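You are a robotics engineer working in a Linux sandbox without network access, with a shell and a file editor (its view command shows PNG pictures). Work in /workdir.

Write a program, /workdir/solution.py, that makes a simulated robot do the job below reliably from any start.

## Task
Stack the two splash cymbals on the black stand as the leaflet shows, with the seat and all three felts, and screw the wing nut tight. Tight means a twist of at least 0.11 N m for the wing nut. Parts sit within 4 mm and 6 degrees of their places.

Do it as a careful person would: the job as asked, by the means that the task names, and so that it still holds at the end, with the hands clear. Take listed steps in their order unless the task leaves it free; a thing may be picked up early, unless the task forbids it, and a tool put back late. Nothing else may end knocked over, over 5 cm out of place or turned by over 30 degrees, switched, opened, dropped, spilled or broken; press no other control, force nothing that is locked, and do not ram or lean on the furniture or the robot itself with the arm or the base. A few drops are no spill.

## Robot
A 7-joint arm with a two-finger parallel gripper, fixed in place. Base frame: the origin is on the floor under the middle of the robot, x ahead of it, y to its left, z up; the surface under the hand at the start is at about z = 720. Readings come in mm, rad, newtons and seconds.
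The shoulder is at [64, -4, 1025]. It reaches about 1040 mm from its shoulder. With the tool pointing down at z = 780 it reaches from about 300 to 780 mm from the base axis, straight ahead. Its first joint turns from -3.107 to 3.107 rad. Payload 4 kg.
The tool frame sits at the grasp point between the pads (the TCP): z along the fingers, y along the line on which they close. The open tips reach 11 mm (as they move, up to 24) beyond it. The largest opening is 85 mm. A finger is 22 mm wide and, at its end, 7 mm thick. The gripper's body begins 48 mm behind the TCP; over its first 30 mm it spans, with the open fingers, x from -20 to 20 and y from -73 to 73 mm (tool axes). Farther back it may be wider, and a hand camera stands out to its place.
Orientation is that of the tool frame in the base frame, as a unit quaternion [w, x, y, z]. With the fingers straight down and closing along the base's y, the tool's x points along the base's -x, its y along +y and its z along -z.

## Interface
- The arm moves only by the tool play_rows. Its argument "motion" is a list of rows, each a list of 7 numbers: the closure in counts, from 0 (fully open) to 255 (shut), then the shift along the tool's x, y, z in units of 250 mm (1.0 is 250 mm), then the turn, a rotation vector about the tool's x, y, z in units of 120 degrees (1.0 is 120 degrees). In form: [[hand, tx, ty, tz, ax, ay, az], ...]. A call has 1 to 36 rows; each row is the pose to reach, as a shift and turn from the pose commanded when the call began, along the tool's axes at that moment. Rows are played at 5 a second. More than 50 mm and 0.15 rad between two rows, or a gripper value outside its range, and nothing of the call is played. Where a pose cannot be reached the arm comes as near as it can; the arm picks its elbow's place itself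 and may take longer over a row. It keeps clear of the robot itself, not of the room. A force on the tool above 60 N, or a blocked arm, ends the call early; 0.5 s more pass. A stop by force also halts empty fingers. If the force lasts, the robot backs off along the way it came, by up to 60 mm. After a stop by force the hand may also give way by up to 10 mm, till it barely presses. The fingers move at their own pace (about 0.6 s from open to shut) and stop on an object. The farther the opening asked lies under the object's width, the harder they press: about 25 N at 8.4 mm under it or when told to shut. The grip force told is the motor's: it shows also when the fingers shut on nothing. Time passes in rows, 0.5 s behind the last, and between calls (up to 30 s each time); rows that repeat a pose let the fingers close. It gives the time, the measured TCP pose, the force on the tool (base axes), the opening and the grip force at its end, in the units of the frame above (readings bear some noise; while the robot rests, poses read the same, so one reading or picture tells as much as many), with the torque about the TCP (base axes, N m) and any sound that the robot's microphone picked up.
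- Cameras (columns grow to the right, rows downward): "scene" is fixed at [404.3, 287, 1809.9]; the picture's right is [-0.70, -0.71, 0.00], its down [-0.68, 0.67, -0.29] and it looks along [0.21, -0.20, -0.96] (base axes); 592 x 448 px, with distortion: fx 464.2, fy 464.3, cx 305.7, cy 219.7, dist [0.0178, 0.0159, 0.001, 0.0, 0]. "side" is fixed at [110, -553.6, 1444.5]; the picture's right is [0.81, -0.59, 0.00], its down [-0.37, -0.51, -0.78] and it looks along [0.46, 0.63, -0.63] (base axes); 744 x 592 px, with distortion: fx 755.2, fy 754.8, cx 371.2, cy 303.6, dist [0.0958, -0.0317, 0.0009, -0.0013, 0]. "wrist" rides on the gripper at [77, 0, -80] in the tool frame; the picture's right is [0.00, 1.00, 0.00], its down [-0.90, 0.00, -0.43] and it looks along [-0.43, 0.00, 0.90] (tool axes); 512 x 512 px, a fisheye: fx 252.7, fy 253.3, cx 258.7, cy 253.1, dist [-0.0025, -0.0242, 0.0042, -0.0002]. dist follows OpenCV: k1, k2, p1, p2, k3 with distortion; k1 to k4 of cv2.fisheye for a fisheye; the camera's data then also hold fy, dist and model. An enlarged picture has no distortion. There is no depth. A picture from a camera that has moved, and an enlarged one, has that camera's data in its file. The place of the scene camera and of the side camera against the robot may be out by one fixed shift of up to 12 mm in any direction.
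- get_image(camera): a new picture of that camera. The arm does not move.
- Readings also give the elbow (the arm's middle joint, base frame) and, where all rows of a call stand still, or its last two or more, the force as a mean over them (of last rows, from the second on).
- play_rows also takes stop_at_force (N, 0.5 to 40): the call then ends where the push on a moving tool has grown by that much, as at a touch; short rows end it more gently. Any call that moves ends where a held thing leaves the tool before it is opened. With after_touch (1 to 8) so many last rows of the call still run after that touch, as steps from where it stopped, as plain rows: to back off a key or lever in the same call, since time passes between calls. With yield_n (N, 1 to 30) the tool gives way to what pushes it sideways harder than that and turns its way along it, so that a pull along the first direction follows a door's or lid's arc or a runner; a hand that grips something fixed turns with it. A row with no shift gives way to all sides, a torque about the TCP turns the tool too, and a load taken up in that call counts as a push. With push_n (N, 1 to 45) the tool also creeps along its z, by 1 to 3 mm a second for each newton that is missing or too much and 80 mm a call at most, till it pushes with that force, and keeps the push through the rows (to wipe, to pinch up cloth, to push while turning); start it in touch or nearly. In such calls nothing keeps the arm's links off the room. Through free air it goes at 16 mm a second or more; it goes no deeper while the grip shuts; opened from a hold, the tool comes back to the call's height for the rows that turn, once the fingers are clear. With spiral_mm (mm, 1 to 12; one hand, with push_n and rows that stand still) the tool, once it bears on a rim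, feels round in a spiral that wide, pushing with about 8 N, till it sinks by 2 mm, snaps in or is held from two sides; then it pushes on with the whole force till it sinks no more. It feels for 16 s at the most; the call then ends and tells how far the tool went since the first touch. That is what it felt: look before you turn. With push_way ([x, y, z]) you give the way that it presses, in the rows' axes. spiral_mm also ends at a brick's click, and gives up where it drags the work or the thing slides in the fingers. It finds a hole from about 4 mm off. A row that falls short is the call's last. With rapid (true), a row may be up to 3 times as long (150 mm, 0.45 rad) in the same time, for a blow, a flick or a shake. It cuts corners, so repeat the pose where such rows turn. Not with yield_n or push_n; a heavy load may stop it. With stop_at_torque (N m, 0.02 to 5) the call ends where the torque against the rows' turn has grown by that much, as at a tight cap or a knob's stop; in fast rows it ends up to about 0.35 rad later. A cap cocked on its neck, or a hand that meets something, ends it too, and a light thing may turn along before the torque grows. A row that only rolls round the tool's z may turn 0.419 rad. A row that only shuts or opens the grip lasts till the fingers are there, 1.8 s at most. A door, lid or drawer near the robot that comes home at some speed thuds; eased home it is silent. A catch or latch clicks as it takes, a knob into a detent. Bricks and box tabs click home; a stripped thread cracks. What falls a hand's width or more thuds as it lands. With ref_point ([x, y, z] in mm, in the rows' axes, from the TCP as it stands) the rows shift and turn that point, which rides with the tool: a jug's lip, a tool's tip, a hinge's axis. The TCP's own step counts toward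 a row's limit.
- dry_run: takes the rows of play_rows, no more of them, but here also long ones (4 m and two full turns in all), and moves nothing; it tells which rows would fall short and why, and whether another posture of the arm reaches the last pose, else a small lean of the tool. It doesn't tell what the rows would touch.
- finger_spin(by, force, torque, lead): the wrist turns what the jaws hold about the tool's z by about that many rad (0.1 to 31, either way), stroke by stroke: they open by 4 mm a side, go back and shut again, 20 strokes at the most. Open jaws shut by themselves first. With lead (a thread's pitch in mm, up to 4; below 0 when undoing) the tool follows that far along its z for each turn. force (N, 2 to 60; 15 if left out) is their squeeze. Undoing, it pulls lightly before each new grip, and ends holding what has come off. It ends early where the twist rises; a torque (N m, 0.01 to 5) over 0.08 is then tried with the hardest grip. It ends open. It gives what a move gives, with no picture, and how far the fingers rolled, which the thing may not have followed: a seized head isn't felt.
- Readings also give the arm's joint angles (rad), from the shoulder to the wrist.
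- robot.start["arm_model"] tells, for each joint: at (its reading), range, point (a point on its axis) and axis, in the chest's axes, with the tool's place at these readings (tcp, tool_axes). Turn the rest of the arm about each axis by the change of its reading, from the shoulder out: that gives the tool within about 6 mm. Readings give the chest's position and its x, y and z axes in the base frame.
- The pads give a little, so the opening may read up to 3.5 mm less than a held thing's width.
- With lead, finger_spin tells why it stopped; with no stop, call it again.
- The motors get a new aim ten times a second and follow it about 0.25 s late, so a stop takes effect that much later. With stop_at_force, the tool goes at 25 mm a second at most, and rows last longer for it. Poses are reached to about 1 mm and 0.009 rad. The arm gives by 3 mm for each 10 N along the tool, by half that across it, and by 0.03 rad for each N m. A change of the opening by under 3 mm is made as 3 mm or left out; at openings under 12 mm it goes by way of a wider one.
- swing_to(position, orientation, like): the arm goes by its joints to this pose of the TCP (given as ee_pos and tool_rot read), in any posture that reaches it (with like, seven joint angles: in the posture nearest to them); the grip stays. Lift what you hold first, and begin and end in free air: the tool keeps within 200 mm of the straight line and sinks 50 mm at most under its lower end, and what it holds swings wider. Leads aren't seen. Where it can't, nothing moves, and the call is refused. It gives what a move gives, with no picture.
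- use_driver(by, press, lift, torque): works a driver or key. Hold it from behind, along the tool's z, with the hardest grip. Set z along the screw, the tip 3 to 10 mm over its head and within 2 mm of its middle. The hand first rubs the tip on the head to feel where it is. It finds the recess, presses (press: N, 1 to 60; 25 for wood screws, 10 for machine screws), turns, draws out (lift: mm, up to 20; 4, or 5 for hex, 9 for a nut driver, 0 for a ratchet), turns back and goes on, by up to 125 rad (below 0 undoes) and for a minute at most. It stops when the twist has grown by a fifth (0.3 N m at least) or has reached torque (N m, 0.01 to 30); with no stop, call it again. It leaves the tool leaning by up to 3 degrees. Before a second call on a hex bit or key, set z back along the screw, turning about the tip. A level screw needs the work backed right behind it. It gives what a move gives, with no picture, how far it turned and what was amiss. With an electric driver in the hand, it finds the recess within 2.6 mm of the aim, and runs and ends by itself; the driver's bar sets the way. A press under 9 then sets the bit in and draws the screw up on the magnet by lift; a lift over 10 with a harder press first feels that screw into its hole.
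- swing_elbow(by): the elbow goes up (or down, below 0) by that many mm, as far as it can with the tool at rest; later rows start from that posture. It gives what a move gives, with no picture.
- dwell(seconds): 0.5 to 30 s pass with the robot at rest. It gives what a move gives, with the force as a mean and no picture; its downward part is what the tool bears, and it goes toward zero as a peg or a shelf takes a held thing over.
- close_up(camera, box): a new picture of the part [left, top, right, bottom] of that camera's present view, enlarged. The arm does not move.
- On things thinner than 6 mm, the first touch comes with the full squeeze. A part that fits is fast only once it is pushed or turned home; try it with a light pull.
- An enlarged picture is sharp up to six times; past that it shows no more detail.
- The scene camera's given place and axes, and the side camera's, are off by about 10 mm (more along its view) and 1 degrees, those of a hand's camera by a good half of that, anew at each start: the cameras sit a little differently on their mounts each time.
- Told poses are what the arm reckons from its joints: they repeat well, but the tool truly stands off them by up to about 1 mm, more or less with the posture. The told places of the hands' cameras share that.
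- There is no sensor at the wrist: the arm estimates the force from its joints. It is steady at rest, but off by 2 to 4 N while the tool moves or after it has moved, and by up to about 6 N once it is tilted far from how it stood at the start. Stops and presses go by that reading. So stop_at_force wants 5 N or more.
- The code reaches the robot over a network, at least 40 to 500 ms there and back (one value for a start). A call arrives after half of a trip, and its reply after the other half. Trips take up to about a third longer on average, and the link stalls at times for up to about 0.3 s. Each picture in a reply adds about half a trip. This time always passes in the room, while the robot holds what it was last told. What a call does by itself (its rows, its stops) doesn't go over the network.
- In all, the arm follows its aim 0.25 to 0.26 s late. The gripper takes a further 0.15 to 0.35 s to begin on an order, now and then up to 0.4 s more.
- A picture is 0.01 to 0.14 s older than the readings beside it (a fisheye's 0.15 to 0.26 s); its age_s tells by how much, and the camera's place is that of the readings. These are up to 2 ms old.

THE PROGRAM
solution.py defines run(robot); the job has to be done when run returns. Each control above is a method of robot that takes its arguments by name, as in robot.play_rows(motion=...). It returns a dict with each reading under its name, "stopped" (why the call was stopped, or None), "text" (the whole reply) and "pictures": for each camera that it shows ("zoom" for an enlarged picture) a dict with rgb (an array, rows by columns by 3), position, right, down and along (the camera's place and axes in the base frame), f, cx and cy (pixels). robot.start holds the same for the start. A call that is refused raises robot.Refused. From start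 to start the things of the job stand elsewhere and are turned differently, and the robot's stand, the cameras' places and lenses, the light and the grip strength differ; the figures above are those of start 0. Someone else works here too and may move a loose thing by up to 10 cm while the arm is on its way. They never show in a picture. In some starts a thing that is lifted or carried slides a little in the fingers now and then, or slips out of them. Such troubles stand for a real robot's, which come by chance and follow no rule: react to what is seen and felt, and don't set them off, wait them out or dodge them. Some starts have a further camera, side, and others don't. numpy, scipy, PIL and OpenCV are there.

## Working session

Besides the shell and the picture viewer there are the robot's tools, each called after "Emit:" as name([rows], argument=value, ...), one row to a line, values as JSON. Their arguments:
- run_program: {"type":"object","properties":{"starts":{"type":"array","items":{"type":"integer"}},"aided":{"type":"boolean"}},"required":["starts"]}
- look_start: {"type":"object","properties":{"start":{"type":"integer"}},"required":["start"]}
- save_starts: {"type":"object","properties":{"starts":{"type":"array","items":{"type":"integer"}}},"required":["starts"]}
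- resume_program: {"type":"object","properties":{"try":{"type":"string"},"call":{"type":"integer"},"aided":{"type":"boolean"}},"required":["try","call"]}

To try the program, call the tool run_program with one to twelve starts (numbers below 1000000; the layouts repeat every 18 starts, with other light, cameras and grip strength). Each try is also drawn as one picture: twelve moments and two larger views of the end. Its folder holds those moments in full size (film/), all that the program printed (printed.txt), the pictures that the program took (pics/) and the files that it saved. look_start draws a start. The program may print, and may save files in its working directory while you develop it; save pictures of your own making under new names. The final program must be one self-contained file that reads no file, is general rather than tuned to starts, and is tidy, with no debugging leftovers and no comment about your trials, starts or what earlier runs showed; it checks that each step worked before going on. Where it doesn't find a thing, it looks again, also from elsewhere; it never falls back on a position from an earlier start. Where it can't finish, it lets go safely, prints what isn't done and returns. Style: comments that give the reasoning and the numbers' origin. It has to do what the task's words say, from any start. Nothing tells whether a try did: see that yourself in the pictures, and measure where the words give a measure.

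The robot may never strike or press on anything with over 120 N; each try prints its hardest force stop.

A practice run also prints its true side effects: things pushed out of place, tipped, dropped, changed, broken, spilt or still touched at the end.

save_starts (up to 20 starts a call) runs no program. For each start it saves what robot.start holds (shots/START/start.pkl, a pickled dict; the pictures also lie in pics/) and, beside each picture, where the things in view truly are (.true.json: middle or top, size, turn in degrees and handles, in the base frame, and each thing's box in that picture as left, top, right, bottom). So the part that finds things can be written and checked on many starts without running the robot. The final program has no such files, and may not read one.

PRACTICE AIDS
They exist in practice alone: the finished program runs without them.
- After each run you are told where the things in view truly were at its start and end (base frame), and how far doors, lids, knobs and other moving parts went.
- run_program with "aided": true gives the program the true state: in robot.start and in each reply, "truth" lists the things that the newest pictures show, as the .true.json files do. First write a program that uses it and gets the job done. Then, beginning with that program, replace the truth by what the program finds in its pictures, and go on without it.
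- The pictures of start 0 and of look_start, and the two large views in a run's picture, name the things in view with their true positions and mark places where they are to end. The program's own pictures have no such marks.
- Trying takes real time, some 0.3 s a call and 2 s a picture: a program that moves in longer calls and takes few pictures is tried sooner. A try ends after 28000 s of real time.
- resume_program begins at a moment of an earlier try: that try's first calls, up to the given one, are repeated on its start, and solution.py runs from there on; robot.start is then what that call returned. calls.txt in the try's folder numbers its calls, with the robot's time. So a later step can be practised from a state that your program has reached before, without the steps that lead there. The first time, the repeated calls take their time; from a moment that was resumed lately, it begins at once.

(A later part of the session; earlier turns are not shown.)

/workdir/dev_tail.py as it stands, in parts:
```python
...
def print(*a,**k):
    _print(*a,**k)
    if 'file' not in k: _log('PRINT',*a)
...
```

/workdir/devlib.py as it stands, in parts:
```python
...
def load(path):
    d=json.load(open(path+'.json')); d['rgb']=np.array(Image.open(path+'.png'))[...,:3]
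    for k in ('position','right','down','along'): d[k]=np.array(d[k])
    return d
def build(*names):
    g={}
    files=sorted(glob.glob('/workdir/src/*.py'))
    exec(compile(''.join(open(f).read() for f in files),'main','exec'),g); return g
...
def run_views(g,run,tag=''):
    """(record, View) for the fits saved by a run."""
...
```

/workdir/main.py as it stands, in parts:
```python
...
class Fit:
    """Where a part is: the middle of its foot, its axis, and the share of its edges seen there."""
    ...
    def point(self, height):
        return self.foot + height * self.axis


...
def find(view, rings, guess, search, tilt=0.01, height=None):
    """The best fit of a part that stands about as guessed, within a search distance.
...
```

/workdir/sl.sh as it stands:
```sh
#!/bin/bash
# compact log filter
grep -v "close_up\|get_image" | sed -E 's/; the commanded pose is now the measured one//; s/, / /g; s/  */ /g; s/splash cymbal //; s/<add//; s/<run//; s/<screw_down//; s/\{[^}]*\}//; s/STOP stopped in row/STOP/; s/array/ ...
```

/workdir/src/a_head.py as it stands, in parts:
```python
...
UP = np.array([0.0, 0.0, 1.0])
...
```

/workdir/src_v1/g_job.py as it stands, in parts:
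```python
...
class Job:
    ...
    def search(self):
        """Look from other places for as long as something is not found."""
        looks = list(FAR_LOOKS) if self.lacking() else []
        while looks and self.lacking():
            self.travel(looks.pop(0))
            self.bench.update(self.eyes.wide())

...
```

```bash
cd /workdir; for s in 41 43 55; do echo == $s; grep -n "is_on\|IS_ON" runs/021_start$s/log.txt | grep "FIND\|IS_ON" | grep -B2 "small cymbal False" | head -8 | W=150 ./sl.sh; done; n=$(grep -n "IS_ON felt False" runs/021_start49/log.txt | head -1 | cut -d: -f1); sed -n $((n-32)),${n}p runs/021_start49/log.txt | W=160 ./sl.sh
```

```text
== 41
321: 254.4 FIND f071 find_rod<is_on small [712.3 -35.4 839.9] d [ 0.8 -4.3 0. ] tilt 0.5 sup 0.48
322: 254.4 FIND f072 find_rod<is_on tip [712.1 -35.2 871. ] d [-0.2 0.2 0. ] tilt 0.0 sup 0.90
323: 254.4 IS_ON small cymbal False
331: 256.7 FIND f074 find_rod<is_on small [712.3 -35.3 839.9] d [ 0.7 -4.2 0. ] tilt 0.3 sup 0.51
332: 256.7 FIND f075 find_rod<is_on tip [712. -35.1 871. ] d [-0.3 0.2 0. ] tilt 0.0 sup 0.92
333: 256.7 IS_ON small cymbal False
385: 311.1 FIND f086 find_rod<is_on small [712.1 -34.9 839.9] d [ 0.6 -3.9 0. ] tilt 0.3 sup 0.47
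386: 311.1 FIND f087 find_rod<is_on tip [711.8 -34.8 871. ] d [-0.4 0.1 0. ] tilt 0.0 sup 0.91
== 43
413: 336.4 FIND f084 find_rod<is_on small [721.6 18.7 839.9] d [1.6 0.3 0. ] tilt 0.4 sup 0.53
414: 336.4 FIND f085 find_rod<is_on tip [721.4 19.3 871. ] d [-0.2 0.6 0. ] tilt 0.0 sup 0.95
415: 336.4 IS_ON small cymbal False
423: 338.8 FIND f087 find_rod<is_on small [721.5 18.8 839.9] d [1.5 0.4 0. ] tilt 0.3 sup 0.50
424: 338.8 FIND f088 find_rod<is_on tip [721.3 19.3 871. ] d [-0.2 0.6 0. ] tilt 0.0 sup 0.95
425: 338.8 IS_ON small cymbal False
477: 394.7 FIND f099 find_rod<is_on small [721.3 18.9 839.9] d [1.2 0.6 0. ] tilt 0.4 sup 0.53
478: 394.7 FIND f100 find_rod<is_on tip [721.1 19.5 871. ] d [-0.2 0.6 0. ] tilt 0.0 sup 0.95
== 55
382: 274.9 FIND f088 find_rod<is_on small [685.7 -5.5 839.9] d [0.2 2.1 0. ] tilt 0.7 sup 0.54
383: 274.9 FIND f089 find_rod<is_on tip [685.9 -5. 871. ] d [0.2 0.5 0. ] tilt 0.0 sup 0.86
384: 274.9 IS_ON small cymbal False
 191.4 FIND f055 find_rod<line_up<thread large [729.1 93.5 825.7] d [ 0.3 -0.1 0. ] tilt 0.4 sup 0.67
 191.4 FIND f056 find_rod<line_up<thread tip [728.8 93.9 871. ] d [-0.3 0.4 0. ] tilt 0.0 sup 0.96
 191.4 FIND f057 line_up<thread felt [724.2 89.6 921.1] d [-3.9 -4.3 0.4] tilt 3.2 sup 0.55
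 192.5 #121 move<travel<line_up 2 p [734.6 95.7 948.8] F [0.1 0.0 -0.3] Tz 0.03 w 25.2 31.7 q3/7 -0.014 0.051 
 192.5 TRUE cymbal felt [735.0 97.0 933.0] tilt 3 yaw 145.0 [925.0 941.0]
 192.5 FIND f058 find_rod<line_up<thread large [729.4 93.5 825.7] d [ 0.6 -0.4 0. ] tilt 0.3 sup 0.63
 192.5 FIND f059 find_rod<line_up<thread tip [729.1 93.9 871. ] d [-0.2 0.4 0. ] tilt 0.0 sup 0.93
 192.5 FIND f060 line_up<thread felt [730.2 92.5 921.7] d [ 0.7 -0.9 0.2] tilt 0.6 sup 0.59
 193.9 #123 move<thread 3 p [733.8 96.0 904.1] F [0.5 0.8 0.3] Tz 0.07 w 25.2 31.2 q3/7 -0.016 0.054 
 193.9 TRUE cymbal felt [734.0 97.0 888.0] tilt 3 yaw 145.0 [881.0 896.0]
 195.5 #124 feel<thread 6  p [734.2 95.9 893.7] F [0.6 0.1 2.0] Tz -0.07 w 25.2 31.5 q3/7 -0.016 0.054 STOP 5 F
 195.5 TRUE cymbal felt [734.0 97.0 878.0] tilt 3 yaw 145.0 [870.0 886.0]
 197.3 #125 grip<let_go<thread 3 p [734.3 95.9 893.7] F [1.0 0.2 1.6] Tz -0.07 w 54.3 0.2 q3/7 -0.016 0.054 
 197.3 TRUE cymbal felt [743.0 99.0 846.0] tilt 90 yaw 134.0 [819.0 873.0]
 198.5 #126 move<thread 3 p [734.3 95.5 936.2] F [-0.2 -0.2 -0.7] Tz -0.08 w 54.3 0.1 q3/7 -0.014 0.052 
 198.5 FIND f061 find_rod<is_on felt [731.6 95.4 827.2] d [2.4 1.6 0. ] tilt 0.2 sup 0.41
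 198.5 FIND f062 find_rod<is_on tip [728.6 93.7 871. ] d [-3. -1.7 0. ] tilt 0.0 sup 0.93
 199.8 #128 move<travel<is_on 2 p [729.2 93.1 935.5] F [-1.1 0.9 0.6] Tz -0.06 w 54.3 0.0 q3/7 0.01 0.007 
 201.4 #129 grip<is_on 3 p [729.2 93.2 935.5] F [-0.9 0.9 0.6] Tz -0.06 w 60.3 0.1 q3/7 0.009 0.007 
 204.6 #130 feel<is_on 13  p [728.9 94.1 873.6] F [1.6 0.5 1.6] Tz 0.09 w 60.3 0.0 q3/7 0.007 0.005 
 206.5 #131 grip<is_on 3 p [729.1 94.1 872.9] F [0.5 1.8 1.0] Tz -0.01 w 12.5 32.3 q3/7 0.005 0.007 
 206.5 TRUE large [730.0 93.0 816.0] tilt 0 yaw -72.0 [804.0 828.0]
 206.5 TRUE cymbal felt [730.0 94.0 820.0] tilt 0 yaw 107.0 [813.0 826.0]
 206.5 TRUE cymbal felt [769.0 174.0 726.0] tilt 0 yaw -165.0 [720.0 733.0]
 208.7 #132 grip<is_on 3 p [729.4 93.7 874.0] F [2.2 -0.5 0.4] Tz 0.03 w 60.3 0.1 q3/7 0.009 0.005 
 208.7 TRUE cymbal felt [730.0 94.0 819.0] tilt 0 yaw 107.0 [813.0 826.0]
 209.9 #133 move<is_on 3 p [729.7 94.1 936.6] F [0.3 0.3 -0.5] Tz 0.03 w 60.3 0.0 q3/7 0.01 0.005 
 209.9 FIND f063 find_rod<is_on felt [734.5 92.6 827.2] d [ 5.4 -1.3 0. ] tilt 0.4 sup 0.53
 209.9 FIND f064 find_rod<is_on tip [736.7 94.4 871. ] d [2.2 1.8 0. ] tilt 0.0 sup 0.68
 209.9 IS_ON felt False
```

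```bash
cd /workdir; cat tools_m.py | head -30; python3 -c "
from tools_m import *
import glob
fs=[glob.glob('runs/021_start49/f057*')[0],glob.glob('runs/021_start49/f060*')[0],glob.glob('runs/021_start41/f071*')[0],glob.glob('runs/021_start43/f084*')[0]]
from PIL import Image
ims=[Image.open(f).resize((560,560)) for f in fs]
M=Image.new('RGB',(1120,1120))
for i,im in enumerate(ims): M.paste(im,((i%2)*560,(i//2)*560))
M.save('tmp/m.png')
"; n=$(grep -n "IS_ON felt False" runs/021_start55/log.txt | head -1 | cut -d: -f1); sed -n $((n-26)),${n}p runs/021_start55/log.txt | W=160 ./sl.sh
```

```text
import pickle, json, numpy as np, cv2
from PIL import Image
def montage(ims, cols, path, size=None):
    if size: ims=[cv2.resize(i,size,interpolation=cv2.INTER_AREA if size[0]<i.shape[1] else cv2.INTER_CUBIC) for i in ims]
    h=max(i.shape[0] for i in ims); w=max(i.shape[1] for i in ims)
    rows=(len(ims)+cols-1)//cols
    M=np.zeros((rows*h,cols*w,3),np.uint8)
    for k,i in enumerate(ims):
        M[k//cols*h:k//cols*h+i.shape[0],k%cols*w:k%cols*w+i.shape[1]]=i
    Image.fromarray(M).save(path)
def show(run,names,cols=4,size=(440,440),out='tmp/a.png'):
    def L(n):
        i=np.array(Image.open(f'runs/{run}/{n}.png'))[...,:3]; h,w=i.shape[:2]; m=min(h,w)
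        return i[(h-m)//2:(h-m)//2+m,(w-m)//2:(w-m)//2+m]
    montage([L(n) for n in names],cols,out,size)
 177.5 FIND f059 identify<sight<pick felt [484.4 89.2 720. ] d [0.2 0.3 0. ] tilt 0.0 sup 0.97
 179.2 #116 grip<pick<take 3 p [484.1 89.8 747.0] F [-1.6 -1.7 3.4] Tz 0.0 w 26.8 21.6 q3/7 -0.01 -0.035 
 179.2 TRUE cymbal felt [484.0 90.0 727.0] tilt 0 yaw 115.0 [720.0 733.0]
 181.4 #117 move<pick<take 8 p [483.2 89.0 936.3] F [-0.3 -1.7 0.3] Tz -0.05 w 26.8 21.6 q3/7 -0.017 -0.033 
 181.4 TRUE cymbal felt [483.0 89.0 916.0] tilt 0 yaw 115.0 [909.0 922.0]
 181.4 PLAN_YAW (([685.7 -7.3 852. ]) 69.0) 0 cpu 0.0
 184.4 #118 swing<travel 0 p [685.2 -7.7 947.9] F [-1.0 -0.8 0.8] Tz -0.03 w 26.8 21.4 q3/7 0.016 0.021 
 184.4 TRUE cymbal felt [686.0 -8.0 933.0] tilt 0 yaw 105.0 [926.0 939.0]
 184.4 TRUE cymbal felt [686.0 -7.0 933.0] tilt 0 yaw 105.0 [926.0 940.0]
 184.4 FIND f060 find_rod<line_up<thread large [684.7 -6.1 825.7] d [-1. 1.2 0. ] tilt 0.5 sup 0.64
 184.4 FIND f061 find_rod<line_up<thread tip [685.6 -6.6 871. ] d [ 0.9 -0.5 0. ] tilt 0.0 sup 0.90
 184.4 FIND f062 line_up<thread felt [680.8 -10.2 921.3] d [-4.8 -2.5 0.4] tilt 2.7 sup 0.54
 185.8 #120 move<thread 3 p [688.8 -5.8 904.1] F [0.0 -1.6 1.8] Tz -0.13 w 26.8 22.1 q3/7 -0.005 0.044 
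 185.8 TRUE cymbal felt [690.0 -5.0 889.0] tilt 3 yaw 105.0 [881.0 897.0]
 187.4 #121 feel<thread 6  p [689.2 -5.6 892.9] F [0.7 -1.0 1.2] Tz 0.06 w 26.8 22.1 q3/7 -0.005 0.045 STOP 5 F
 187.4 TRUE large [685.0 -5.0 816.0] tilt 0 yaw -84.0 [804.0 827.0]
 187.4 TRUE cymbal felt [690.0 -5.0 878.0] tilt 3 yaw 105.0 [870.0 886.0]
 189.2 #122 grip<let_go<thread 3 p [689.2 -5.6 892.9] F [0.9 -1.1 0.5] Tz 0.06 w 54.0 0.1 q3/7 -0.005 0.045 
 189.2 TRUE cymbal felt [690.0 -13.0 879.0] tilt 6 yaw 105.0 [870.0 887.0]
 190.4 #123 move<thread 3 p [689.1 -5.7 935.7] F [-0.4 -1.0 0.6] Tz -0.02 w 54.0 0.0 q3/7 -0.005 0.04 
 190.4 TRUE cymbal felt [706.0 -61.0 817.0] tilt 172 yaw -51.0 [807.0 827.0]
 190.4 FIND f063 find_rod<is_on felt [689.7 -7.2 827.2] d [ 4. -0.6 0. ] tilt 0.4 sup 0.37
 190.4 FIND f064 find_rod<is_on tip [686.3 -7.7 871. ] d [-3.4 -0.4 0. ] tilt 0.0 sup 0.83
 190.4 IS_ON felt False
```

View /workdir/tmp/m.png

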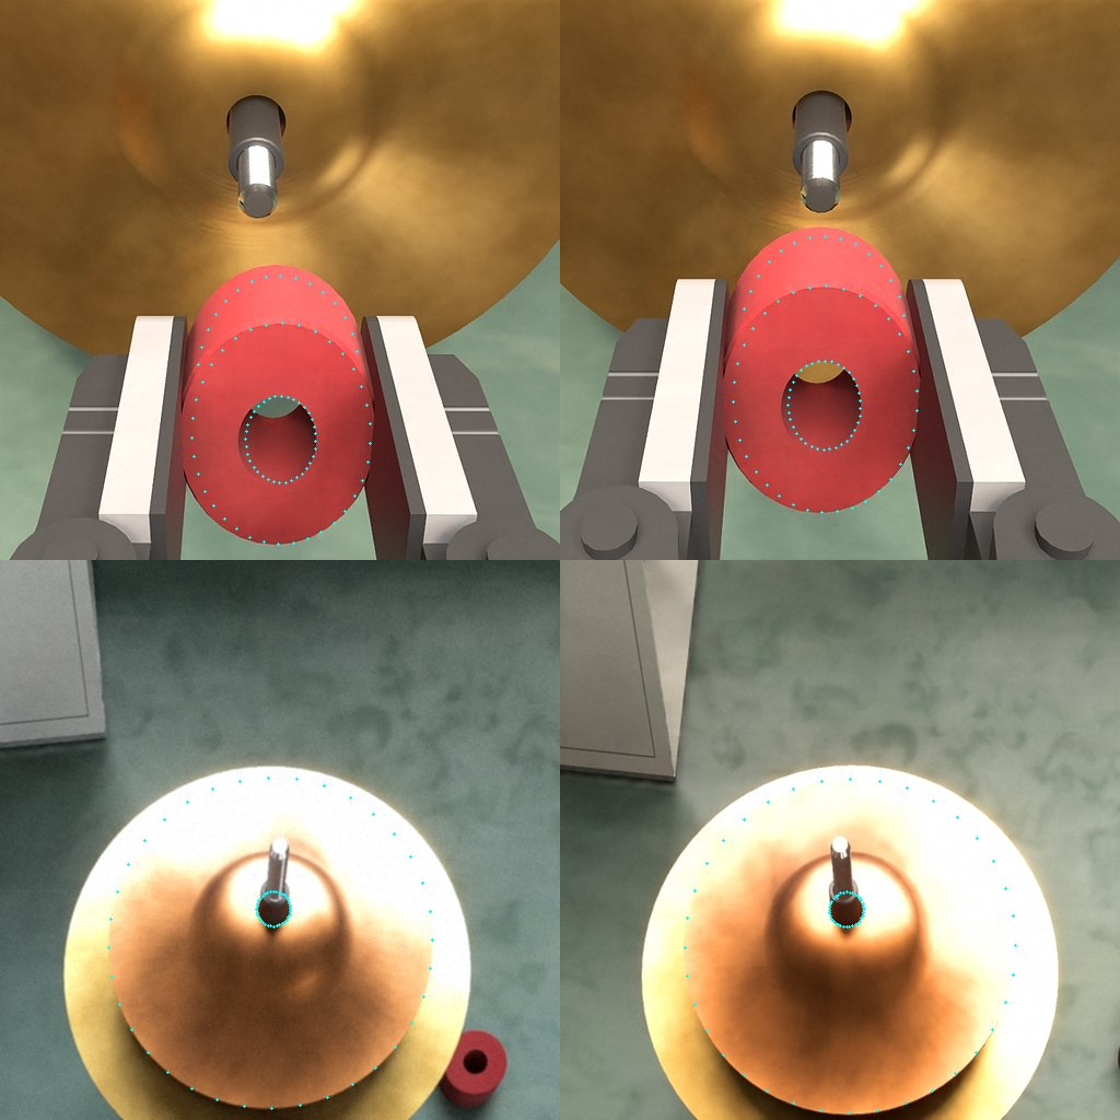

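```bash
cd /workdir; cat devlib.py; ls runs | grep -c "016\|021"; nproc
```

```text
import json, pickle, glob, numpy as np, cv2, sys, time
from PIL import Image
from tools_m import montage
np.set_printoptions(precision=2, suppress=True, linewidth=170)
def load(path):
    d=json.load(open(path+'.json')); d['rgb']=np.array(Image.open(path+'.png'))[...,:3]
    for k in ('position','right','down','along'): d[k]=np.array(d[k])
    return d
def build(*names):
    g={}
    files=sorted(glob.glob('/workdir/src/*.py'))
    exec(compile(''.join(open(f).read() for f in files),'main','exec'),g); return g
S13=[20,21,22,23,25,26,29,30,31,32,34,35]
def wrists(s): return [load(f[:-4]) for f in sorted(glob.glob(f'/workdir/runs/013_start{s}/pics/*_wrist.png'))]
def truth13(s): return pickle.load(open(f'/workdir/runs/013_start{s}/truth.pkl','rb'))
def overlay(g,view,items,scale=1,box=None):
    im=cv2.resize(view.colours.astype(np.uint8),None,fx=scale,fy=scale,interpolation=cv2.INTER_CUBIC).copy()
    for rings,fit in items:
        for r,h,seen in rings:
            P,S=g['ring_points'](fit,r,h,48)
            f=(S*(view.position-P)).sum(1)
            if seen==g['NEAR']: P=P[f>0]
            if seen==g['FAR']: P=P[f<0]
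            for u in (view.project(P)+.5)*scale-.5:
                if np.abs(u).max()<1e4: cv2.circle(im,(int(round(u[0])),int(round(u[1]))),1,(0,255,255),-1)
    return im
def run_views(g,run,tag=''):
    """(record, View) for the fits saved by a run."""
    D,M=pickle.load(open(f'/workdir/runs/{run}/data.pkl','rb'))
    J=[(f[:-5],json.load(open(f))) for f in sorted(glob.glob(f'/workdir/runs/{run}/pics/*_zoom.json'))]
    k=0
    for d in D:
        q=d['picture']
        for j in range(k,len(J)):
            p=J[j][1]
            if all(np.allclose(p[a],q[a],atol=t) for a,t in (('along',2e-3),('position',.2),('f',.2),('cx',.2),('cy',.2))): k=j; break
        else: continue
        if d['tag'].startswith(tag):
            v=g['View'](load(J[k][0])); v.position=d['pos']; v.axes=d['axes']; yield d,v
24
2
```

```bash
cd /workdir; cat > t14.py <<'EOF'
from devlib import *
import re,os
g=build(); Fit=g['Fit']
out=[]
for run in sorted(os.listdir('runs')):
    if run[:3] not in ('015','016','021') or not os.path.exists(f'runs/{run}/data.pkl'): continue
    prev=None
    try: it=list(run_views(g,run,''))
    except Exception as e: print(run,e); continue
    for d,v in it:
        if d['tag']=='find_rod_tip': prev=d
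        if not d['tag'].startswith('line_up') or 'guess' not in d or not d['truth']: continue
        name={'seat':'cymbal seat','felt':'cymbal felt','nut':'wing nut'}[d['tag'].split('_')[-1]]
        T=[t for t in d['truth'] if t['name']==name and t['centre'][2]>880]
        S=[t for t in d['truth'] if t['name']=='cymbal stand']
        if not T: continue
        out.append((run,d,v,T[0],prev['foot'],S[0] if S else None))
pickle.dump([(r,d,dict(v.picture),v.position,v.axes,T,p,S) for r,d,v,T,p,S in out],open('tmp/inhand.pkl','wb'))
print(len(out))
for r,d,v,T,p,S in out:
    h={'seat':23,'felt':6.35,'nut':12.6}[d['tag'].split('_')[-1]]
    e=np.array(T['centre'])-(d['guess'][0]+h*d['guess'][1])
    e2=np.array(T['centre'])-(d['foot']+h*d['axis'])
    if np.abs(e).max()>2.6 or np.abs(e2).max()>2.6 or d['support']<0.7: print(r,d['n'],d['tag'][8:],'true-guess',e.round(1),'true-fit',e2.round(1),'sup %.2f'%d['support'],'tilt',T.get('tilt'))
EOF
python3 t14.py
```

```text
109
016_start44 33 felt true-guess [ 3.2  0.  -0.8] true-fit [ 2.   0.5 -0.7] sup 0.93 tilt 0
016_start44 78 felt true-guess [2.8 0.1 0.3] true-fit [ 1.1  0.7 -0.7] sup 0.83 tilt 0
016_start45 29 felt true-guess [ 1.  -0.4  0.3] true-fit [ 0.3  2.8 -0.7] sup 0.87 tilt 0
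016_start45 50 felt true-guess [ 1.4 -0.2 -0.2] true-fit [ 0.5  2.8 -1.1] sup 0.89 tilt 0
016_start46 23 felt true-guess [-0.2  0.5 -0.5] true-fit [-0.9  3.6 -1.2] sup 0.90 tilt 1
016_start46 45 felt true-guess [-0.1  0.1  0.1] true-fit [-1.1  3.2 -1.1] sup 0.89 tilt 0
016_start46 66 felt true-guess [ 0.5  0.6 -0.4] true-fit [-1.7  3.6 -1.4] sup 0.89 tilt 0
016_start46 74 nut true-guess [-0.5  0.6 -0. ] true-fit [-2.8 -0.3  0. ] sup 0.93 tilt 0
016_start47 20 seat true-guess [0.7 0.5 0.5] true-fit [1.7 2.6 0.7] sup 0.87 tilt 0
016_start47 28 felt true-guess [1.5 0.1 0.2] true-fit [ 0.6  2.9 -1.1] sup 0.94 tilt 0
016_start47 52 felt true-guess [1.9 0.1 0.3] true-fit [ 1.2  2.8 -1.1] sup 0.95 tilt 0
016_start47 76 felt true-guess [ 2.  -0.4 -0.8] true-fit [ 0.4  3.2 -2. ] sup 0.95 tilt 0
016_start48 119 felt true-guess [2.4 1.6 0.2] true-fit [ 1.1  3.5 -0.5] sup 0.63 tilt 0
016_start49 31 felt true-guess [0.7 0.1 0.4] true-fit [-0.4  2.7 -0.5] sup 0.92 tilt 0
016_start49 53 felt true-guess [ 1.7  0.2 -0.3] true-fit [-0.7  2.9 -1.8] sup 0.80 tilt 0
016_start49 74 felt true-guess [0.8 0.6 0.2] true-fit [-0.4  3.  -1. ] sup 0.92 tilt 0
016_start50 31 felt true-guess [ 0.2 -0.3  4.7] true-fit [1.6 0.7 4.1] sup 0.58 tilt 0
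016_start50 34 felt true-guess [2.4 0.6 4.4] true-fit [3.  0.8 3.8] sup 0.58 tilt 3
016_start50 37 felt true-guess [ 2.4 -0.   4. ] true-fit [1.7 0.1 3.6] sup 0.61 tilt 4
016_start51 24 felt true-guess [0.6 0.4 0.6] true-fit [1.9 2.6 0.3] sup 0.92 tilt 0
016_start51 48 felt true-guess [1.  0.2 0. ] true-fit [ 1.3  2.7 -0.4] sup 0.89 tilt 0
016_start52 19 seat true-guess [ 1.6 -0.6  0.2] true-fit [2.8 0.5 1.5] sup 0.80 tilt 0
016_start54 27 felt true-guess [-1.1  0.1  0.9] true-fit [-1.   3.2  0.7] sup 0.95 tilt 0
016_start54 48 felt true-guess [-0.1  0.3 -0.4] true-fit [-1.4  2.9 -0.5] sup 0.93 tilt 0
021_start41 28 seat true-guess [ 1.5 -0.3 -0.1] true-fit [ 1.4 -1.7  0.2] sup 0.66 tilt 0
021_start42 84 nut true-guess [-0.6  0.7  0.2] true-fit [-2.8 -0.6  0.3] sup 0.95 tilt 0
021_start43 30 felt true-guess [1.4 0.7 0.2] true-fit [ 1.2  3.7 -0.4] sup 0.94 tilt 0
021_start43 64 felt true-guess [ 1.9 -0.1  0.3] true-fit [ 0.9  2.9 -0.2] sup 0.93 tilt 0
021_start44 23 seat true-guess [2.4 0.2 0.1] true-fit [2.8 0.2 0.9] sup 0.82 tilt 0
021_start44 56 felt true-guess [3.3 0.3 2.7] true-fit [4.3 0.1 2.2] sup 0.62 tilt 0
021_start47 28 felt true-guess [ 1.6 -0.4  1. ] true-fit [ 0.5  2.8 -0.5] sup 0.95 tilt 0
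021_start47 52 felt true-guess [2.3 0.  1. ] true-fit [ 0.8  3.2 -0.5] sup 0.94 tilt 0
021_start47 76 felt true-guess [ 1.1  0.4 -0.6] true-fit [ 0.2  3.2 -1.9] sup 0.93 tilt 0
021_start49 57 felt true-guess [2.  0.1 4.9] true-fit [5.6 4.1 4.5] sup 0.55 tilt 0
021_start49 60 felt true-guess [5.5 3.6 5.2] true-fit [4.9 4.4 4.9] sup 0.59 tilt 3
021_start51 76 felt true-guess [ 0.9  0.  -0.4] true-fit [ 1.4  2.8 -1.3] sup 0.84 tilt 0
021_start52 21 seat true-guess [1.6 0.7 0.6] true-fit [2.9 1.3 2. ] sup 0.80 tilt 0
021_start52 73 felt true-guess [ 2.9 -0.3 -0.2] true-fit [ 2.3  1.  -0.5] sup 0.93 tilt 0
021_start55 62 felt true-guess [0.5 0.7 5.7] true-fit [5.1 3.  5.4] sup 0.54 tilt 0
021_start55 71 felt true-guess [ 0.6 -0.5  2.6] true-fit [1.5 1.1 1.3] sup 0.80 tilt 1
021_start56 22 felt true-guess [ 0.9 -0.   3.2] true-fit [3.7 2.3 2.7] sup 0.61 tilt 0
021_start56 59 felt true-guess [ 1.1 -0.2 -0.5] true-fit [-0.9  3.5 -1.7] sup 0.90 tilt 0
021_start56 80 felt true-guess [ 0.6  0.2 -0.2] true-fit [ 0.1  3.5 -1.2] sup 0.97 tilt 0
021_start56 88 nut true-guess [-0.5 -0.3 -3.1] true-fit [-1.1 -1.3 -2.5] sup 0.95 tilt 0
021_start57 14 seat true-guess [ 2.1 -0.2  0.8] true-fit [2.8 0.9 1.5] sup 0.84 tilt 0
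021_start57 22 felt true-guess [ 2.8 -0.2  0.2] true-fit [ 1.5  1.4 -0.9] sup 0.86 tilt 0
```

```bash
cd /workdir; cat > t15.py <<'EOF'
from devlib import *
import re,os
g=build(); Fit=g['Fit']; find=g['find']; UP=g['UP']
R=pickle.load(open('tmp/inhand.pkl','rb'))
stand={}
def standxy(run,n):
    # true stand place logged last before this fit
    s=None
    for l in open(f'runs/{run}/log.txt'):
        if 'TRUE cymbal stand' in l: s=eval(re.search(r'\[.*?\]',l).group(0))
        if 'FIND f%03d'%n in l: return s
def vA(v,rings,e): return find(v,rings,e,8,tilt=6.0,height=1.5)
def vB(v,rings,e):
    fits=[find(v,rings,Fit(e.point(z),e.axis),8,tilt=6.0,height=1.5) for z in (0,3,-3,6,-6)]
    return max(fits,key=lambda f:f.support-0.004*abs(f.foot[2]-e.foot[2]))
def vC(v,rings,e):
    fits=[find(v,rings,Fit(e.point(z),e.axis),8,tilt=6.0,height=4) for z in (0,5,-5)]
    return max(fits,key=lambda f:f.support)
res={k:[] for k in 'ABC'}
for r,d,pic,pos,axes,T,tip,S in R:
    v=g['View'](pic); v.position=pos; v.axes=axes
    kind=d['tag'].split('_')[-1]; h={'seat':23,'felt':6.35,'nut':12.6}[kind]
    tp,ta=d['tool']; s=standxy(r,d['n'])
    if s is None: continue
    squash=np.linalg.norm(axes.T@ta[:,1])
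    for k,f in zip('ABC',(vA,vB,vC)):
        F=f(v,d['rings'],Fit(*d['guess']))
        q=(F.foot-tp)@ta; q[1]*=squash; foot=ta@q+tp
        c=foot+h*F.axis
        err=np.r_[(np.array(T['centre'][:2])-s[:2])-(c[:2]-tip[:2]),T['centre'][2]-c[2]]
        res[k].append((r,d['n'],kind,*(err@ta*[1,1,-1]),F.support,F.tilt-T.get('tilt',0)))
pickle.dump(res,open('tmp/res15.pkl','wb'))
for k in res:
  for kind in ('seat','felt','nut'):
    a=np.array([x[3:] for x in res[k] if x[2]==kind])
    print(k,kind,len(a),'mean',a.mean(0),'sd',a.std(0),'max lateral %.1f'%np.hypot(a[:,0],a[:,1]).max(),'max z %.1f'%np.abs(a[:,2]).max(),'min sup %.2f'%a[:,3].min())
EOF
time python3 t15.py
```

```text
A seat 24 mean [2.05 0.08 0.78 0.81 1.03] sd [1.35 0.97 0.57 0.04 0.57] max lateral 5.0 max z 2.0 min sup 0.66
A felt 70 mean [ 0.23  0.02 -0.1   0.86  1.5 ] sd [1.34 0.51 1.58 0.11 1.01] max lateral 5.9 max z 5.3 min sup 0.54
A nut 15 mean [-0.55 -0.11  0.02  0.95  0.58] sd [0.55 0.34 0.74 0.01 0.59] max lateral 2.0 max z 2.4 min sup 0.93
B seat 24 mean [2.27 0.11 1.13 0.83 1.22] sd [1.51 0.95 1.7  0.02 0.7 ] max lateral 6.3 max z 3.5 min sup 0.78
B felt 70 mean [-0.86  0.07 -1.44  0.92  2.05] sd [0.84 0.48 1.18 0.03 0.81] max lateral 2.4 max z 3.7 min sup 0.87
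B nut 15 mean [-0.73 -0.1  -0.15  0.95  0.83] sd [0.99 0.34 1.25 0.01 0.66] max lateral 2.8 max z 2.4 min sup 0.94
C seat 24 mean [2.58 0.12 1.61 0.82 1.46] sd [1.53 0.98 1.52 0.03 0.62] max lateral 5.8 max z 3.4 min sup 0.77
C felt 70 mean [-0.81  0.07 -1.38  0.93  2.01] sd [0.76 0.47 1.12 0.02 0.72] max lateral 2.5 max z 4.3 min sup 0.88
C nut 15 mean [-0.07 -0.07  0.58  0.95  1.01] sd [1.11 0.35 1.35 0.01 0.78] max lateral 2.0 max z 3.1 min sup 0.94
real	0m29.541s
user	0m29.633s
sys	0m0.092s
```

```bash
cd /workdir; python3 -c "
import pickle,numpy as np
res=pickle.load(open('tmp/res15.pkl','rb'))
for a,b in zip(res['A'],res['C']):
    if a[2]=='seat': print(a[0],a[1],np.round(a[3:],1),np.round(b[3:],1))
"; grep -c spiral runs/021_start*/log.txt; grep -h "TRUE cymbal seat" runs/021_start4[47]/log.txt | cut -c1-90 | sed -n 1,24p
```

```text
016_start44 25 [2.7 1.9 0.8 0.8 0.6] [4.  2.2 2.8 0.8 2. ]
016_start45 17 [1.7 1.2 0.5 0.8 0.6] [2.5 1.3 1.7 0.8 1.4]
016_start46 15 [3.1 0.2 0.5 0.8 1.3] [3.4 0.2 1.  0.8 1.6]
016_start47 20 [4.3 0.7 0.8 0.9 1.8] [ 2.5  0.6 -1.1  0.9  0.3]
016_start48 64 [ 1.6 -0.8 -0.3  0.8  1.5] [ 1.4 -0.8 -0.5  0.8  1.3]
016_start49 23 [ 2.4 -1.7  0.4  0.8  2.1] [ 2.3 -1.7  0.3  0.8  2. ]
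016_start50 23 [4.8 0.  0.7 0.7 0.4] [5.8 0.  2.3 0.8 1.4]
016_start51 16 [0.9 0.6 0.5 0.8 0.3] [3.4 0.7 3.4 0.8 2. ]
016_start52 19 [1.1 0.9 1.5 0.8 1. ] [1.9 1.  2.7 0.8 1.8]
016_start53 16 [1.6 0.2 0.6 0.9 0.2] [1.8 0.2 0.9 0.8 0.4]
016_start54 19 [-0.5 -1.   0.3  0.8  0.5] [ 0.1 -1.   1.1  0.8  0.3]
016_start55 29 [4.9 1.2 1.9 0.8 1.1] [5.6 1.2 3.  0.8 1.8]
021_start41 28 [ 0.2 -1.1  0.2  0.7  0.4] [ 2.  -0.9  3.3  0.8  1.5]
021_start42 25 [ 0.7  0.1 -0.1  0.8  0.2] [1.7 0.1 1.3 0.8 1.4]
021_start43 22 [ 2.  -2.2  0.7  0.8  0.7] [ 3.4 -2.1  3.   0.8  2. ]
021_start44 23 [2.7 0.7 0.9 0.8 0.9] [4.  1.  2.8 0.8 2.1]
021_start47 20 [0.7 0.6 0.3 0.9 1.8] [-1.2  0.6 -1.7  0.9  0.4]
021_start49 27 [ 2.6 -0.9  0.5  0.8  1.7] [ 2.8 -0.9  0.7  0.8  1.8]
021_start51 16 [ 0.9 -0.1  0.8  0.9  0.9] [ 1.5 -0.1  1.7  0.9  1.5]
021_start52 21 [ 0.9 -0.6  2.   0.8  1.3] [ 1.6 -0.6  3.   0.8  1.8]
021_start53 14 [2.1 0.1 0.8 0.8 0.8] [4.1 0.2 3.3 0.8 2.1]
021_start55 33 [2.5 0.8 1.5 0.8 1.2] [3.4 0.8 2.9 0.8 2. ]
021_start56 14 [3.4 0.5 1.2 0.8 2. ] [ 1.5  0.3 -1.1  0.9  0.4]
021_start57 14 [1.8 0.6 1.6 0.8 1.5] [2.2 0.7 2.  0.8 1.8]
runs/021_start41/log.txt:0
runs/021_start42/log.txt:0
runs/021_start43/log.txt:1
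runs/021_start44/log.txt:1
runs/021_start47/log.txt:0
runs/021_start49/log.txt:1
runs/021_start51/log.txt:2
runs/021_start52/log.txt:0
runs/021_start53/log.txt:2
runs/021_start55/log.txt:1
runs/021_start56/log.txt:2
runs/021_start57/log.txt:1
   7.4       TRUE cymbal seat [468.0, -88.0, 743.0] tilt 0 yaw 169.0 [720.0, 766.0]
  64.2       TRUE cymbal seat [469.0, -88.0, 915.0] tilt 0 yaw 169.0 [892.0, 938.0]
  67.0       TRUE cymbal seat [636.0, 11.0, 944.0] tilt 0 yaw 179.0 [921.0, 967.0]
  69.4       TRUE cymbal seat [635.0, 8.0, 900.0] tilt 0 yaw 179.0 [877.0, 923.0]
  71.2       TRUE cymbal seat [636.0, 8.0, 894.0] tilt 0 yaw 179.0 [871.0, 917.0]
  79.9       TRUE cymbal seat [633.0, 9.0, 828.0] tilt 1 yaw 180.0 [805.0, 852.0]
  81.8       TRUE cymbal seat [633.0, 8.0, 828.0] tilt 0 yaw -180.0 [805.0, 851.0]
 169.4       TRUE cymbal seat [633.0, 8.0, 828.0] tilt 1 yaw 180.0 [805.0, 852.0]
 172.3       TRUE cymbal seat [633.0, 9.0, 828.0] tilt 0 yaw 180.0 [805.0, 851.0]
 405.8       TRUE cymbal seat [632.0, 9.0, 828.0] tilt 0 yaw 180.0 [805.0, 851.0]
 686.0       TRUE cymbal seat [631.0, 9.0, 828.0] tilt 0 yaw 180.0 [805.0, 851.0]
 704.4       TRUE cymbal seat [631.0, 8.0, 828.0] tilt 0 yaw 180.0 [805.0, 851.0]
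   7.9       TRUE cymbal seat [480.0, -145.0, 743.0] tilt 0 yaw -117.0 [720.0, 766.0]
  40.9       TRUE cymbal seat [409.0, -185.0, 743.0] tilt 0 yaw -117.0 [720.0, 766.0]
  59.0       TRUE cymbal seat [408.0, -187.0, 743.0] tilt 0 yaw -117.0 [720.0, 766.0]
  61.3       TRUE cymbal seat [409.0, -188.0, 916.0] tilt 0 yaw -117.0 [893.0, 939.0]
  64.2       TRUE cymbal seat [654.0, -36.0, 944.0] tilt 0 yaw -87.0 [921.0, 967.0]
  64.2       TRUE cymbal seat [654.0, -37.0, 944.0] tilt 0 yaw -87.0 [921.0, 967.0]
  65.8       TRUE cymbal seat [652.0, -37.0, 900.0] tilt 2 yaw -87.0 [877.0, 924.0]
  69.4       TRUE cymbal seat [652.0, -36.0, 829.0] tilt 0 yaw -87.0 [806.0, 852.0]
  71.1       TRUE cymbal seat [652.0, -36.0, 828.0] tilt 0 yaw -87.0 [805.0, 851.0]
 143.6       TRUE cymbal seat [652.0, -36.0, 828.0] tilt 1 yaw -87.0 [805.0, 851.0]
 146.2       TRUE cymbal seat [651.0, -36.0, 828.0] tilt 0 yaw -87.0 [805.0, 851.0]
 250.9       TRUE cymbal seat [651.0, -36.0, 828.0] tilt 1 yaw -87.0 [805.0, 852.0]
```

```bash
cd /workdir; python3 -c "
import glob
from PIL import Image
fs=[glob.glob(p)[0] for p in ('runs/016_start50/f022*','runs/016_start50/f023*','runs/016_start55/f028*','runs/016_start55/f029*')]
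ims=[Image.open(f).resize((560,560)) for f in fs]
M=Image.new('RGB',(1120,1120))
for i,im in enumerate(ims): M.paste(im,((i%2)*560,(i//2)*560))
M.save('tmp/m.png')
"; for s in 50 55; do grep -B4 -A7 "line_up<thread.* seat" runs/016_start$s/log.txt | W=140 ./sl.sh;  grep "TRUE cymbal stand" runs/016_start$s/log.txt | head -3; done
```

```text
 61.2 TRUE cymbal seat [681.0 18.0 944.0] tilt 0 yaw 39.0 [921.0 967.0]
 61.2 FIND f021 find_rod<line_up<thread stand [680. 17.7 720. ] d [-1.5 -0.6 0. ] tilt 0.0 sup 0.64
 61.2 FIND f022 find_rod<line_up<thread tip [683.7 18.7 871. ] d [3.7 1.1 0. ] tilt 0.0 sup 0.53
 61.2 FIND f023 line_up<thread seat [681.1 18.7 920.3] d [-0.5 0.6 -0.7] tilt 0.4 sup 0.76
 63.3 #31 move<thread 3 p [684.9 18.0 921.4] F [-0.5 -0.5 0.3] Tz 0.0 w 12.4 39.0 q3/7 0.01 -0.017 
 63.3 TRUE cymbal seat [684.0 18.0 900.0] tilt 0 yaw 39.0 [877.0 924.0]
 65.0 #32 feel<thread 15  p [685.1 17.8 915.0] F [0.5 1.0 -0.4] Tz 0.06 w 12.4 39.3 q3/7 0.01 -0.017 STOP 4 F
 65.0 TRUE cymbal stand [679.0 18.0 796.0] tilt 0 yaw -29.0 [720.0 871.0]
 65.0 TRUE cymbal seat [684.0 18.0 894.0] tilt 0 yaw 39.0 [871.0 917.0]
 79.9 #33 thread 2  p [680.1 18.2 849.2] F [-0.1 0.0 1.2] Tz 0.13 w 12.4 38.6 q3/7 0.014 -0.024 STOP 2: it sank and bears again or is held f
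 79.9 TEXT 0.906 0.014 1.077 -0.005 1.157 -0.024] | elbow: [391.0 5.9 1284.1] | joints allow a turn about the tool's z of: [3.491 -3.491] | 
--
 110.0 #49 swing<travel 0 p [684.6 19.3 948.4] F [-0.1 -0.4 0.3] Tz 0.05 w 26.0 34.5 q3/7 -0.01 -0.033 
 110.0 TRUE cymbal felt [685.0 19.0 932.0] tilt 0 yaw 106.0 [926.0 939.0]
 110.0 TRUE cymbal felt [684.0 19.0 932.0] tilt 0 yaw 106.0 [926.0 939.0]
 110.0 FIND f029 find_rod<line_up<thread seat [679.4 16.9 805. ] d [-4.3 -1.8 0. ] tilt 1.1 sup 0.76
 110.0 FIND f030 find_rod<line_up<thread tip [679.5 16.8 871. ] d [ 0. -0.2 0. ] tilt 0.0 sup 0.72
 110.0 FIND f031 line_up<thread felt [682.7 18.1 921.6] d [-1.1 -1.2 0.7] tilt 3.6 sup 0.58
 111.9 #51 move<travel<line_up 2 p [682.8 16.3 948.0] F [0.6 -0.1 1.1] Tz 0.04 w 26.0 34.8 q3/7 -0.024 -0.012 
 111.9 TRUE cymbal felt [682.0 17.0 932.0] tilt 3 yaw 106.0 [924.0 940.0]
 111.9 FIND f032 find_rod<line_up<thread seat [679.4 17.1 805. ] d [-0. 0.3 0. ] tilt 0.4 sup 0.73
 111.9 FIND f033 find_rod<line_up<thread tip [678.4 17.7 871. ] d [-1. 0.7 0. ] tilt 0.0 sup 0.75
 111.9 FIND f034 line_up<thread felt [678.7 16. 921.9] d [-0.9 -0.4 0.6] tilt 3.6 sup 0.58
 113.9 #53 move<travel<line_up 2 p [681.2 16.1 947.9] F [0.8 -0.7 0.6] Tz 0.05 w 26.0 35.3 q3/7 -0.04 0.007 
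 113.9 TRUE cymbal felt [681.0 17.0 932.0] tilt 4 yaw 106.0 [924.0 940.0]
 113.9 FIND f035 find_rod<line_up<thread seat [679.6 17.3 805. ] d [ 1.2 -0.4 0. ] tilt 0.5 sup 0.72
 113.9 FIND f036 find_rod<line_up<thread tip [678.7 17.9 871. ] d [-1. 0.6 0. ] tilt 0.0 sup 0.81
 113.9 FIND f037 line_up<thread felt [679.4 16.8 922.1] d [ 0.8 -0.2 0.5] tilt 0.5 sup 0.61
 116.1 #55 move<thread 3 p [680.1 17.0 902.8] F [0.2 -0.6 -0.1] Tz -0.03 w 26.0 35.2 q3/7 -0.042 0.01 
 116.1 TRUE cymbal felt [680.0 18.0 887.0] tilt 4 yaw 106.0 [879.0 895.0]
 118.1 #56 feel<thread 6  p [680.6 17.0 877.5] F [0.5 -0.5 0.6] Tz 0.06 w 26.0 35.6 q3/7 -0.042 0.014 
 118.1 TRUE cymbal felt [681.0 18.0 861.0] tilt 4 yaw 106.0 [853.0 869.0]
 120.1 #57 grip<let_go<thread 3 p [680.6 17.0 877.7] F [0.5 -0.6 0.7] Tz 0.06 w 54.0 0.1 q3/7 -0.042 0.014 
   8.7       TRUE cymbal stand [679.0, 18.0, 795.0] tilt 0 yaw -29.0 [720.0, 871.0]
  65.0       TRUE cymbal stand [679.0, 18.0, 796.0] tilt 0 yaw -29.0 [720.0, 871.0]
 628.5       TRUE cymbal stand [680.0, 18.0, 795.0] tilt 0 yaw -29.0 [720.0, 871.0]
 94.3 TRUE cymbal seat [690.0 -1.0 944.0] tilt 0 yaw -98.0 [921.0 967.0]
 94.3 FIND f027 find_rod<line_up<thread stand [685.5 -6.6 720. ] d [-3.8 -4.7 0. ] tilt 0.0 sup 0.64
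 94.3 FIND f028 find_rod<line_up<thread tip [689.1 -8. 871. ] d [ 3.6 -1.4 0. ] tilt 0.0 sup 0.54
 94.3 FIND f029 line_up<thread seat [688.6 -1.6 919.1] d [-0.3 0.1 -1.2] tilt 1.1 sup 0.81
 95.7 #62 move<thread 3 p [689.6 -8.8 923.7] F [-0.5 -2.1 -0.4] Tz 0.0 w 12.3 21.8 q3/7 -0.003 0.014 
 95.7 TRUE cymbal seat [690.0 -9.0 902.0] tilt 0 yaw -98.0 [879.0 925.0]
 97.1 #63 feel<thread 15  p [690.2 -8.7 915.2] F [-0.8 -2.2 1.5] Tz 0.05 w 12.3 21.9 q3/7 -0.003 0.014 STOP 4 F
 97.1 TRUE cymbal stand [686.0 -6.0 796.0] tilt 0 yaw -91.0 [720.0 871.0]
 97.1 TRUE cymbal seat [691.0 -9.0 894.0] tilt 2 yaw -99.0 [870.0 918.0]
 106.5 #64 thread 2  p [686.3 -5.5 898.2] F [0.2 -2.7 1.3] Tz -0.02 w 11.6 21.2 q3/7 0.005 -0.003 STOP 2: it sank and bears again or is held
 106.5 TEXT 0.859 0.005 1.009 0.017 1.251 -0.003] | elbow: [379.0 -5.2 1299.0] | joints allow a turn about the tool's z of: [3.491 -3.491] |
--
 129.2 TRUE cymbal felt [476.0 0.0 916.0] tilt 0 yaw -176.0 [909.0 922.0]
 132.3 #81 swing<travel 0 p [689.1 -8.0 947.8] F [-0.6 -1.1 0.1] Tz -0.09 w 27.9 17.9 q3/7 0.01 0.014 
 132.3 TRUE cymbal felt [689.0 -8.0 927.0] tilt 0 yaw -176.0 [921.0 934.0]
 132.3 FIND f035 find_rod<line_up<thread seat [685.2 -7.2 805. ] d [-3.9 0.7 0. ] tilt 0.4 sup 0.64
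 132.3 FIND f036 find_rod<line_up<thread tip [685.6 -7.5 871. ] d [ 0.4 -0.3 0. ] tilt 0.0 sup 0.90
 132.3 FIND f037 line_up<thread felt [689.5 -9.4 921.4] d [ 0.6 -1.2 0.8] tilt 1.8 sup 0.90
 133.7 #83 move<thread 3 p [685.7 -6.3 904.2] F [-0.3 -1.3 1.3] Tz 0.0 w 27.9 18.3 q3/7 0.009 0.014 
 133.7 TRUE cymbal felt [685.0 -6.0 883.0] tilt 2 yaw -176.0 [876.0 891.0]
 135.5 #84 feel<thread 6  p [685.8 -6.3 878.5] F [-0.1 -1.9 0.5] Tz 0.07 w 27.9 17.8 q3/7 0.009 0.014 
 135.5 TRUE cymbal felt [685.0 -6.0 858.0] tilt 2 yaw -176.0 [851.0 865.0]
 137.3 #85 grip<let_go<thread 3 p [685.8 -6.4 878.6] F [-0.2 -1.9 0.4] Tz 0.07 w 54.3 0.2 q3/7 0.009 0.014 
   7.6       TRUE cymbal stand [686.0, -6.0, 795.0] tilt 0 yaw -91.0 [720.0, 871.0]
  97.1       TRUE cymbal stand [686.0, -6.0, 796.0] tilt 0 yaw -91.0 [720.0, 871.0]
 172.0       TRUE cymbal stand [687.0, -7.0, 795.0] tilt 0 yaw -91.0 [720.0, 871.0]
```

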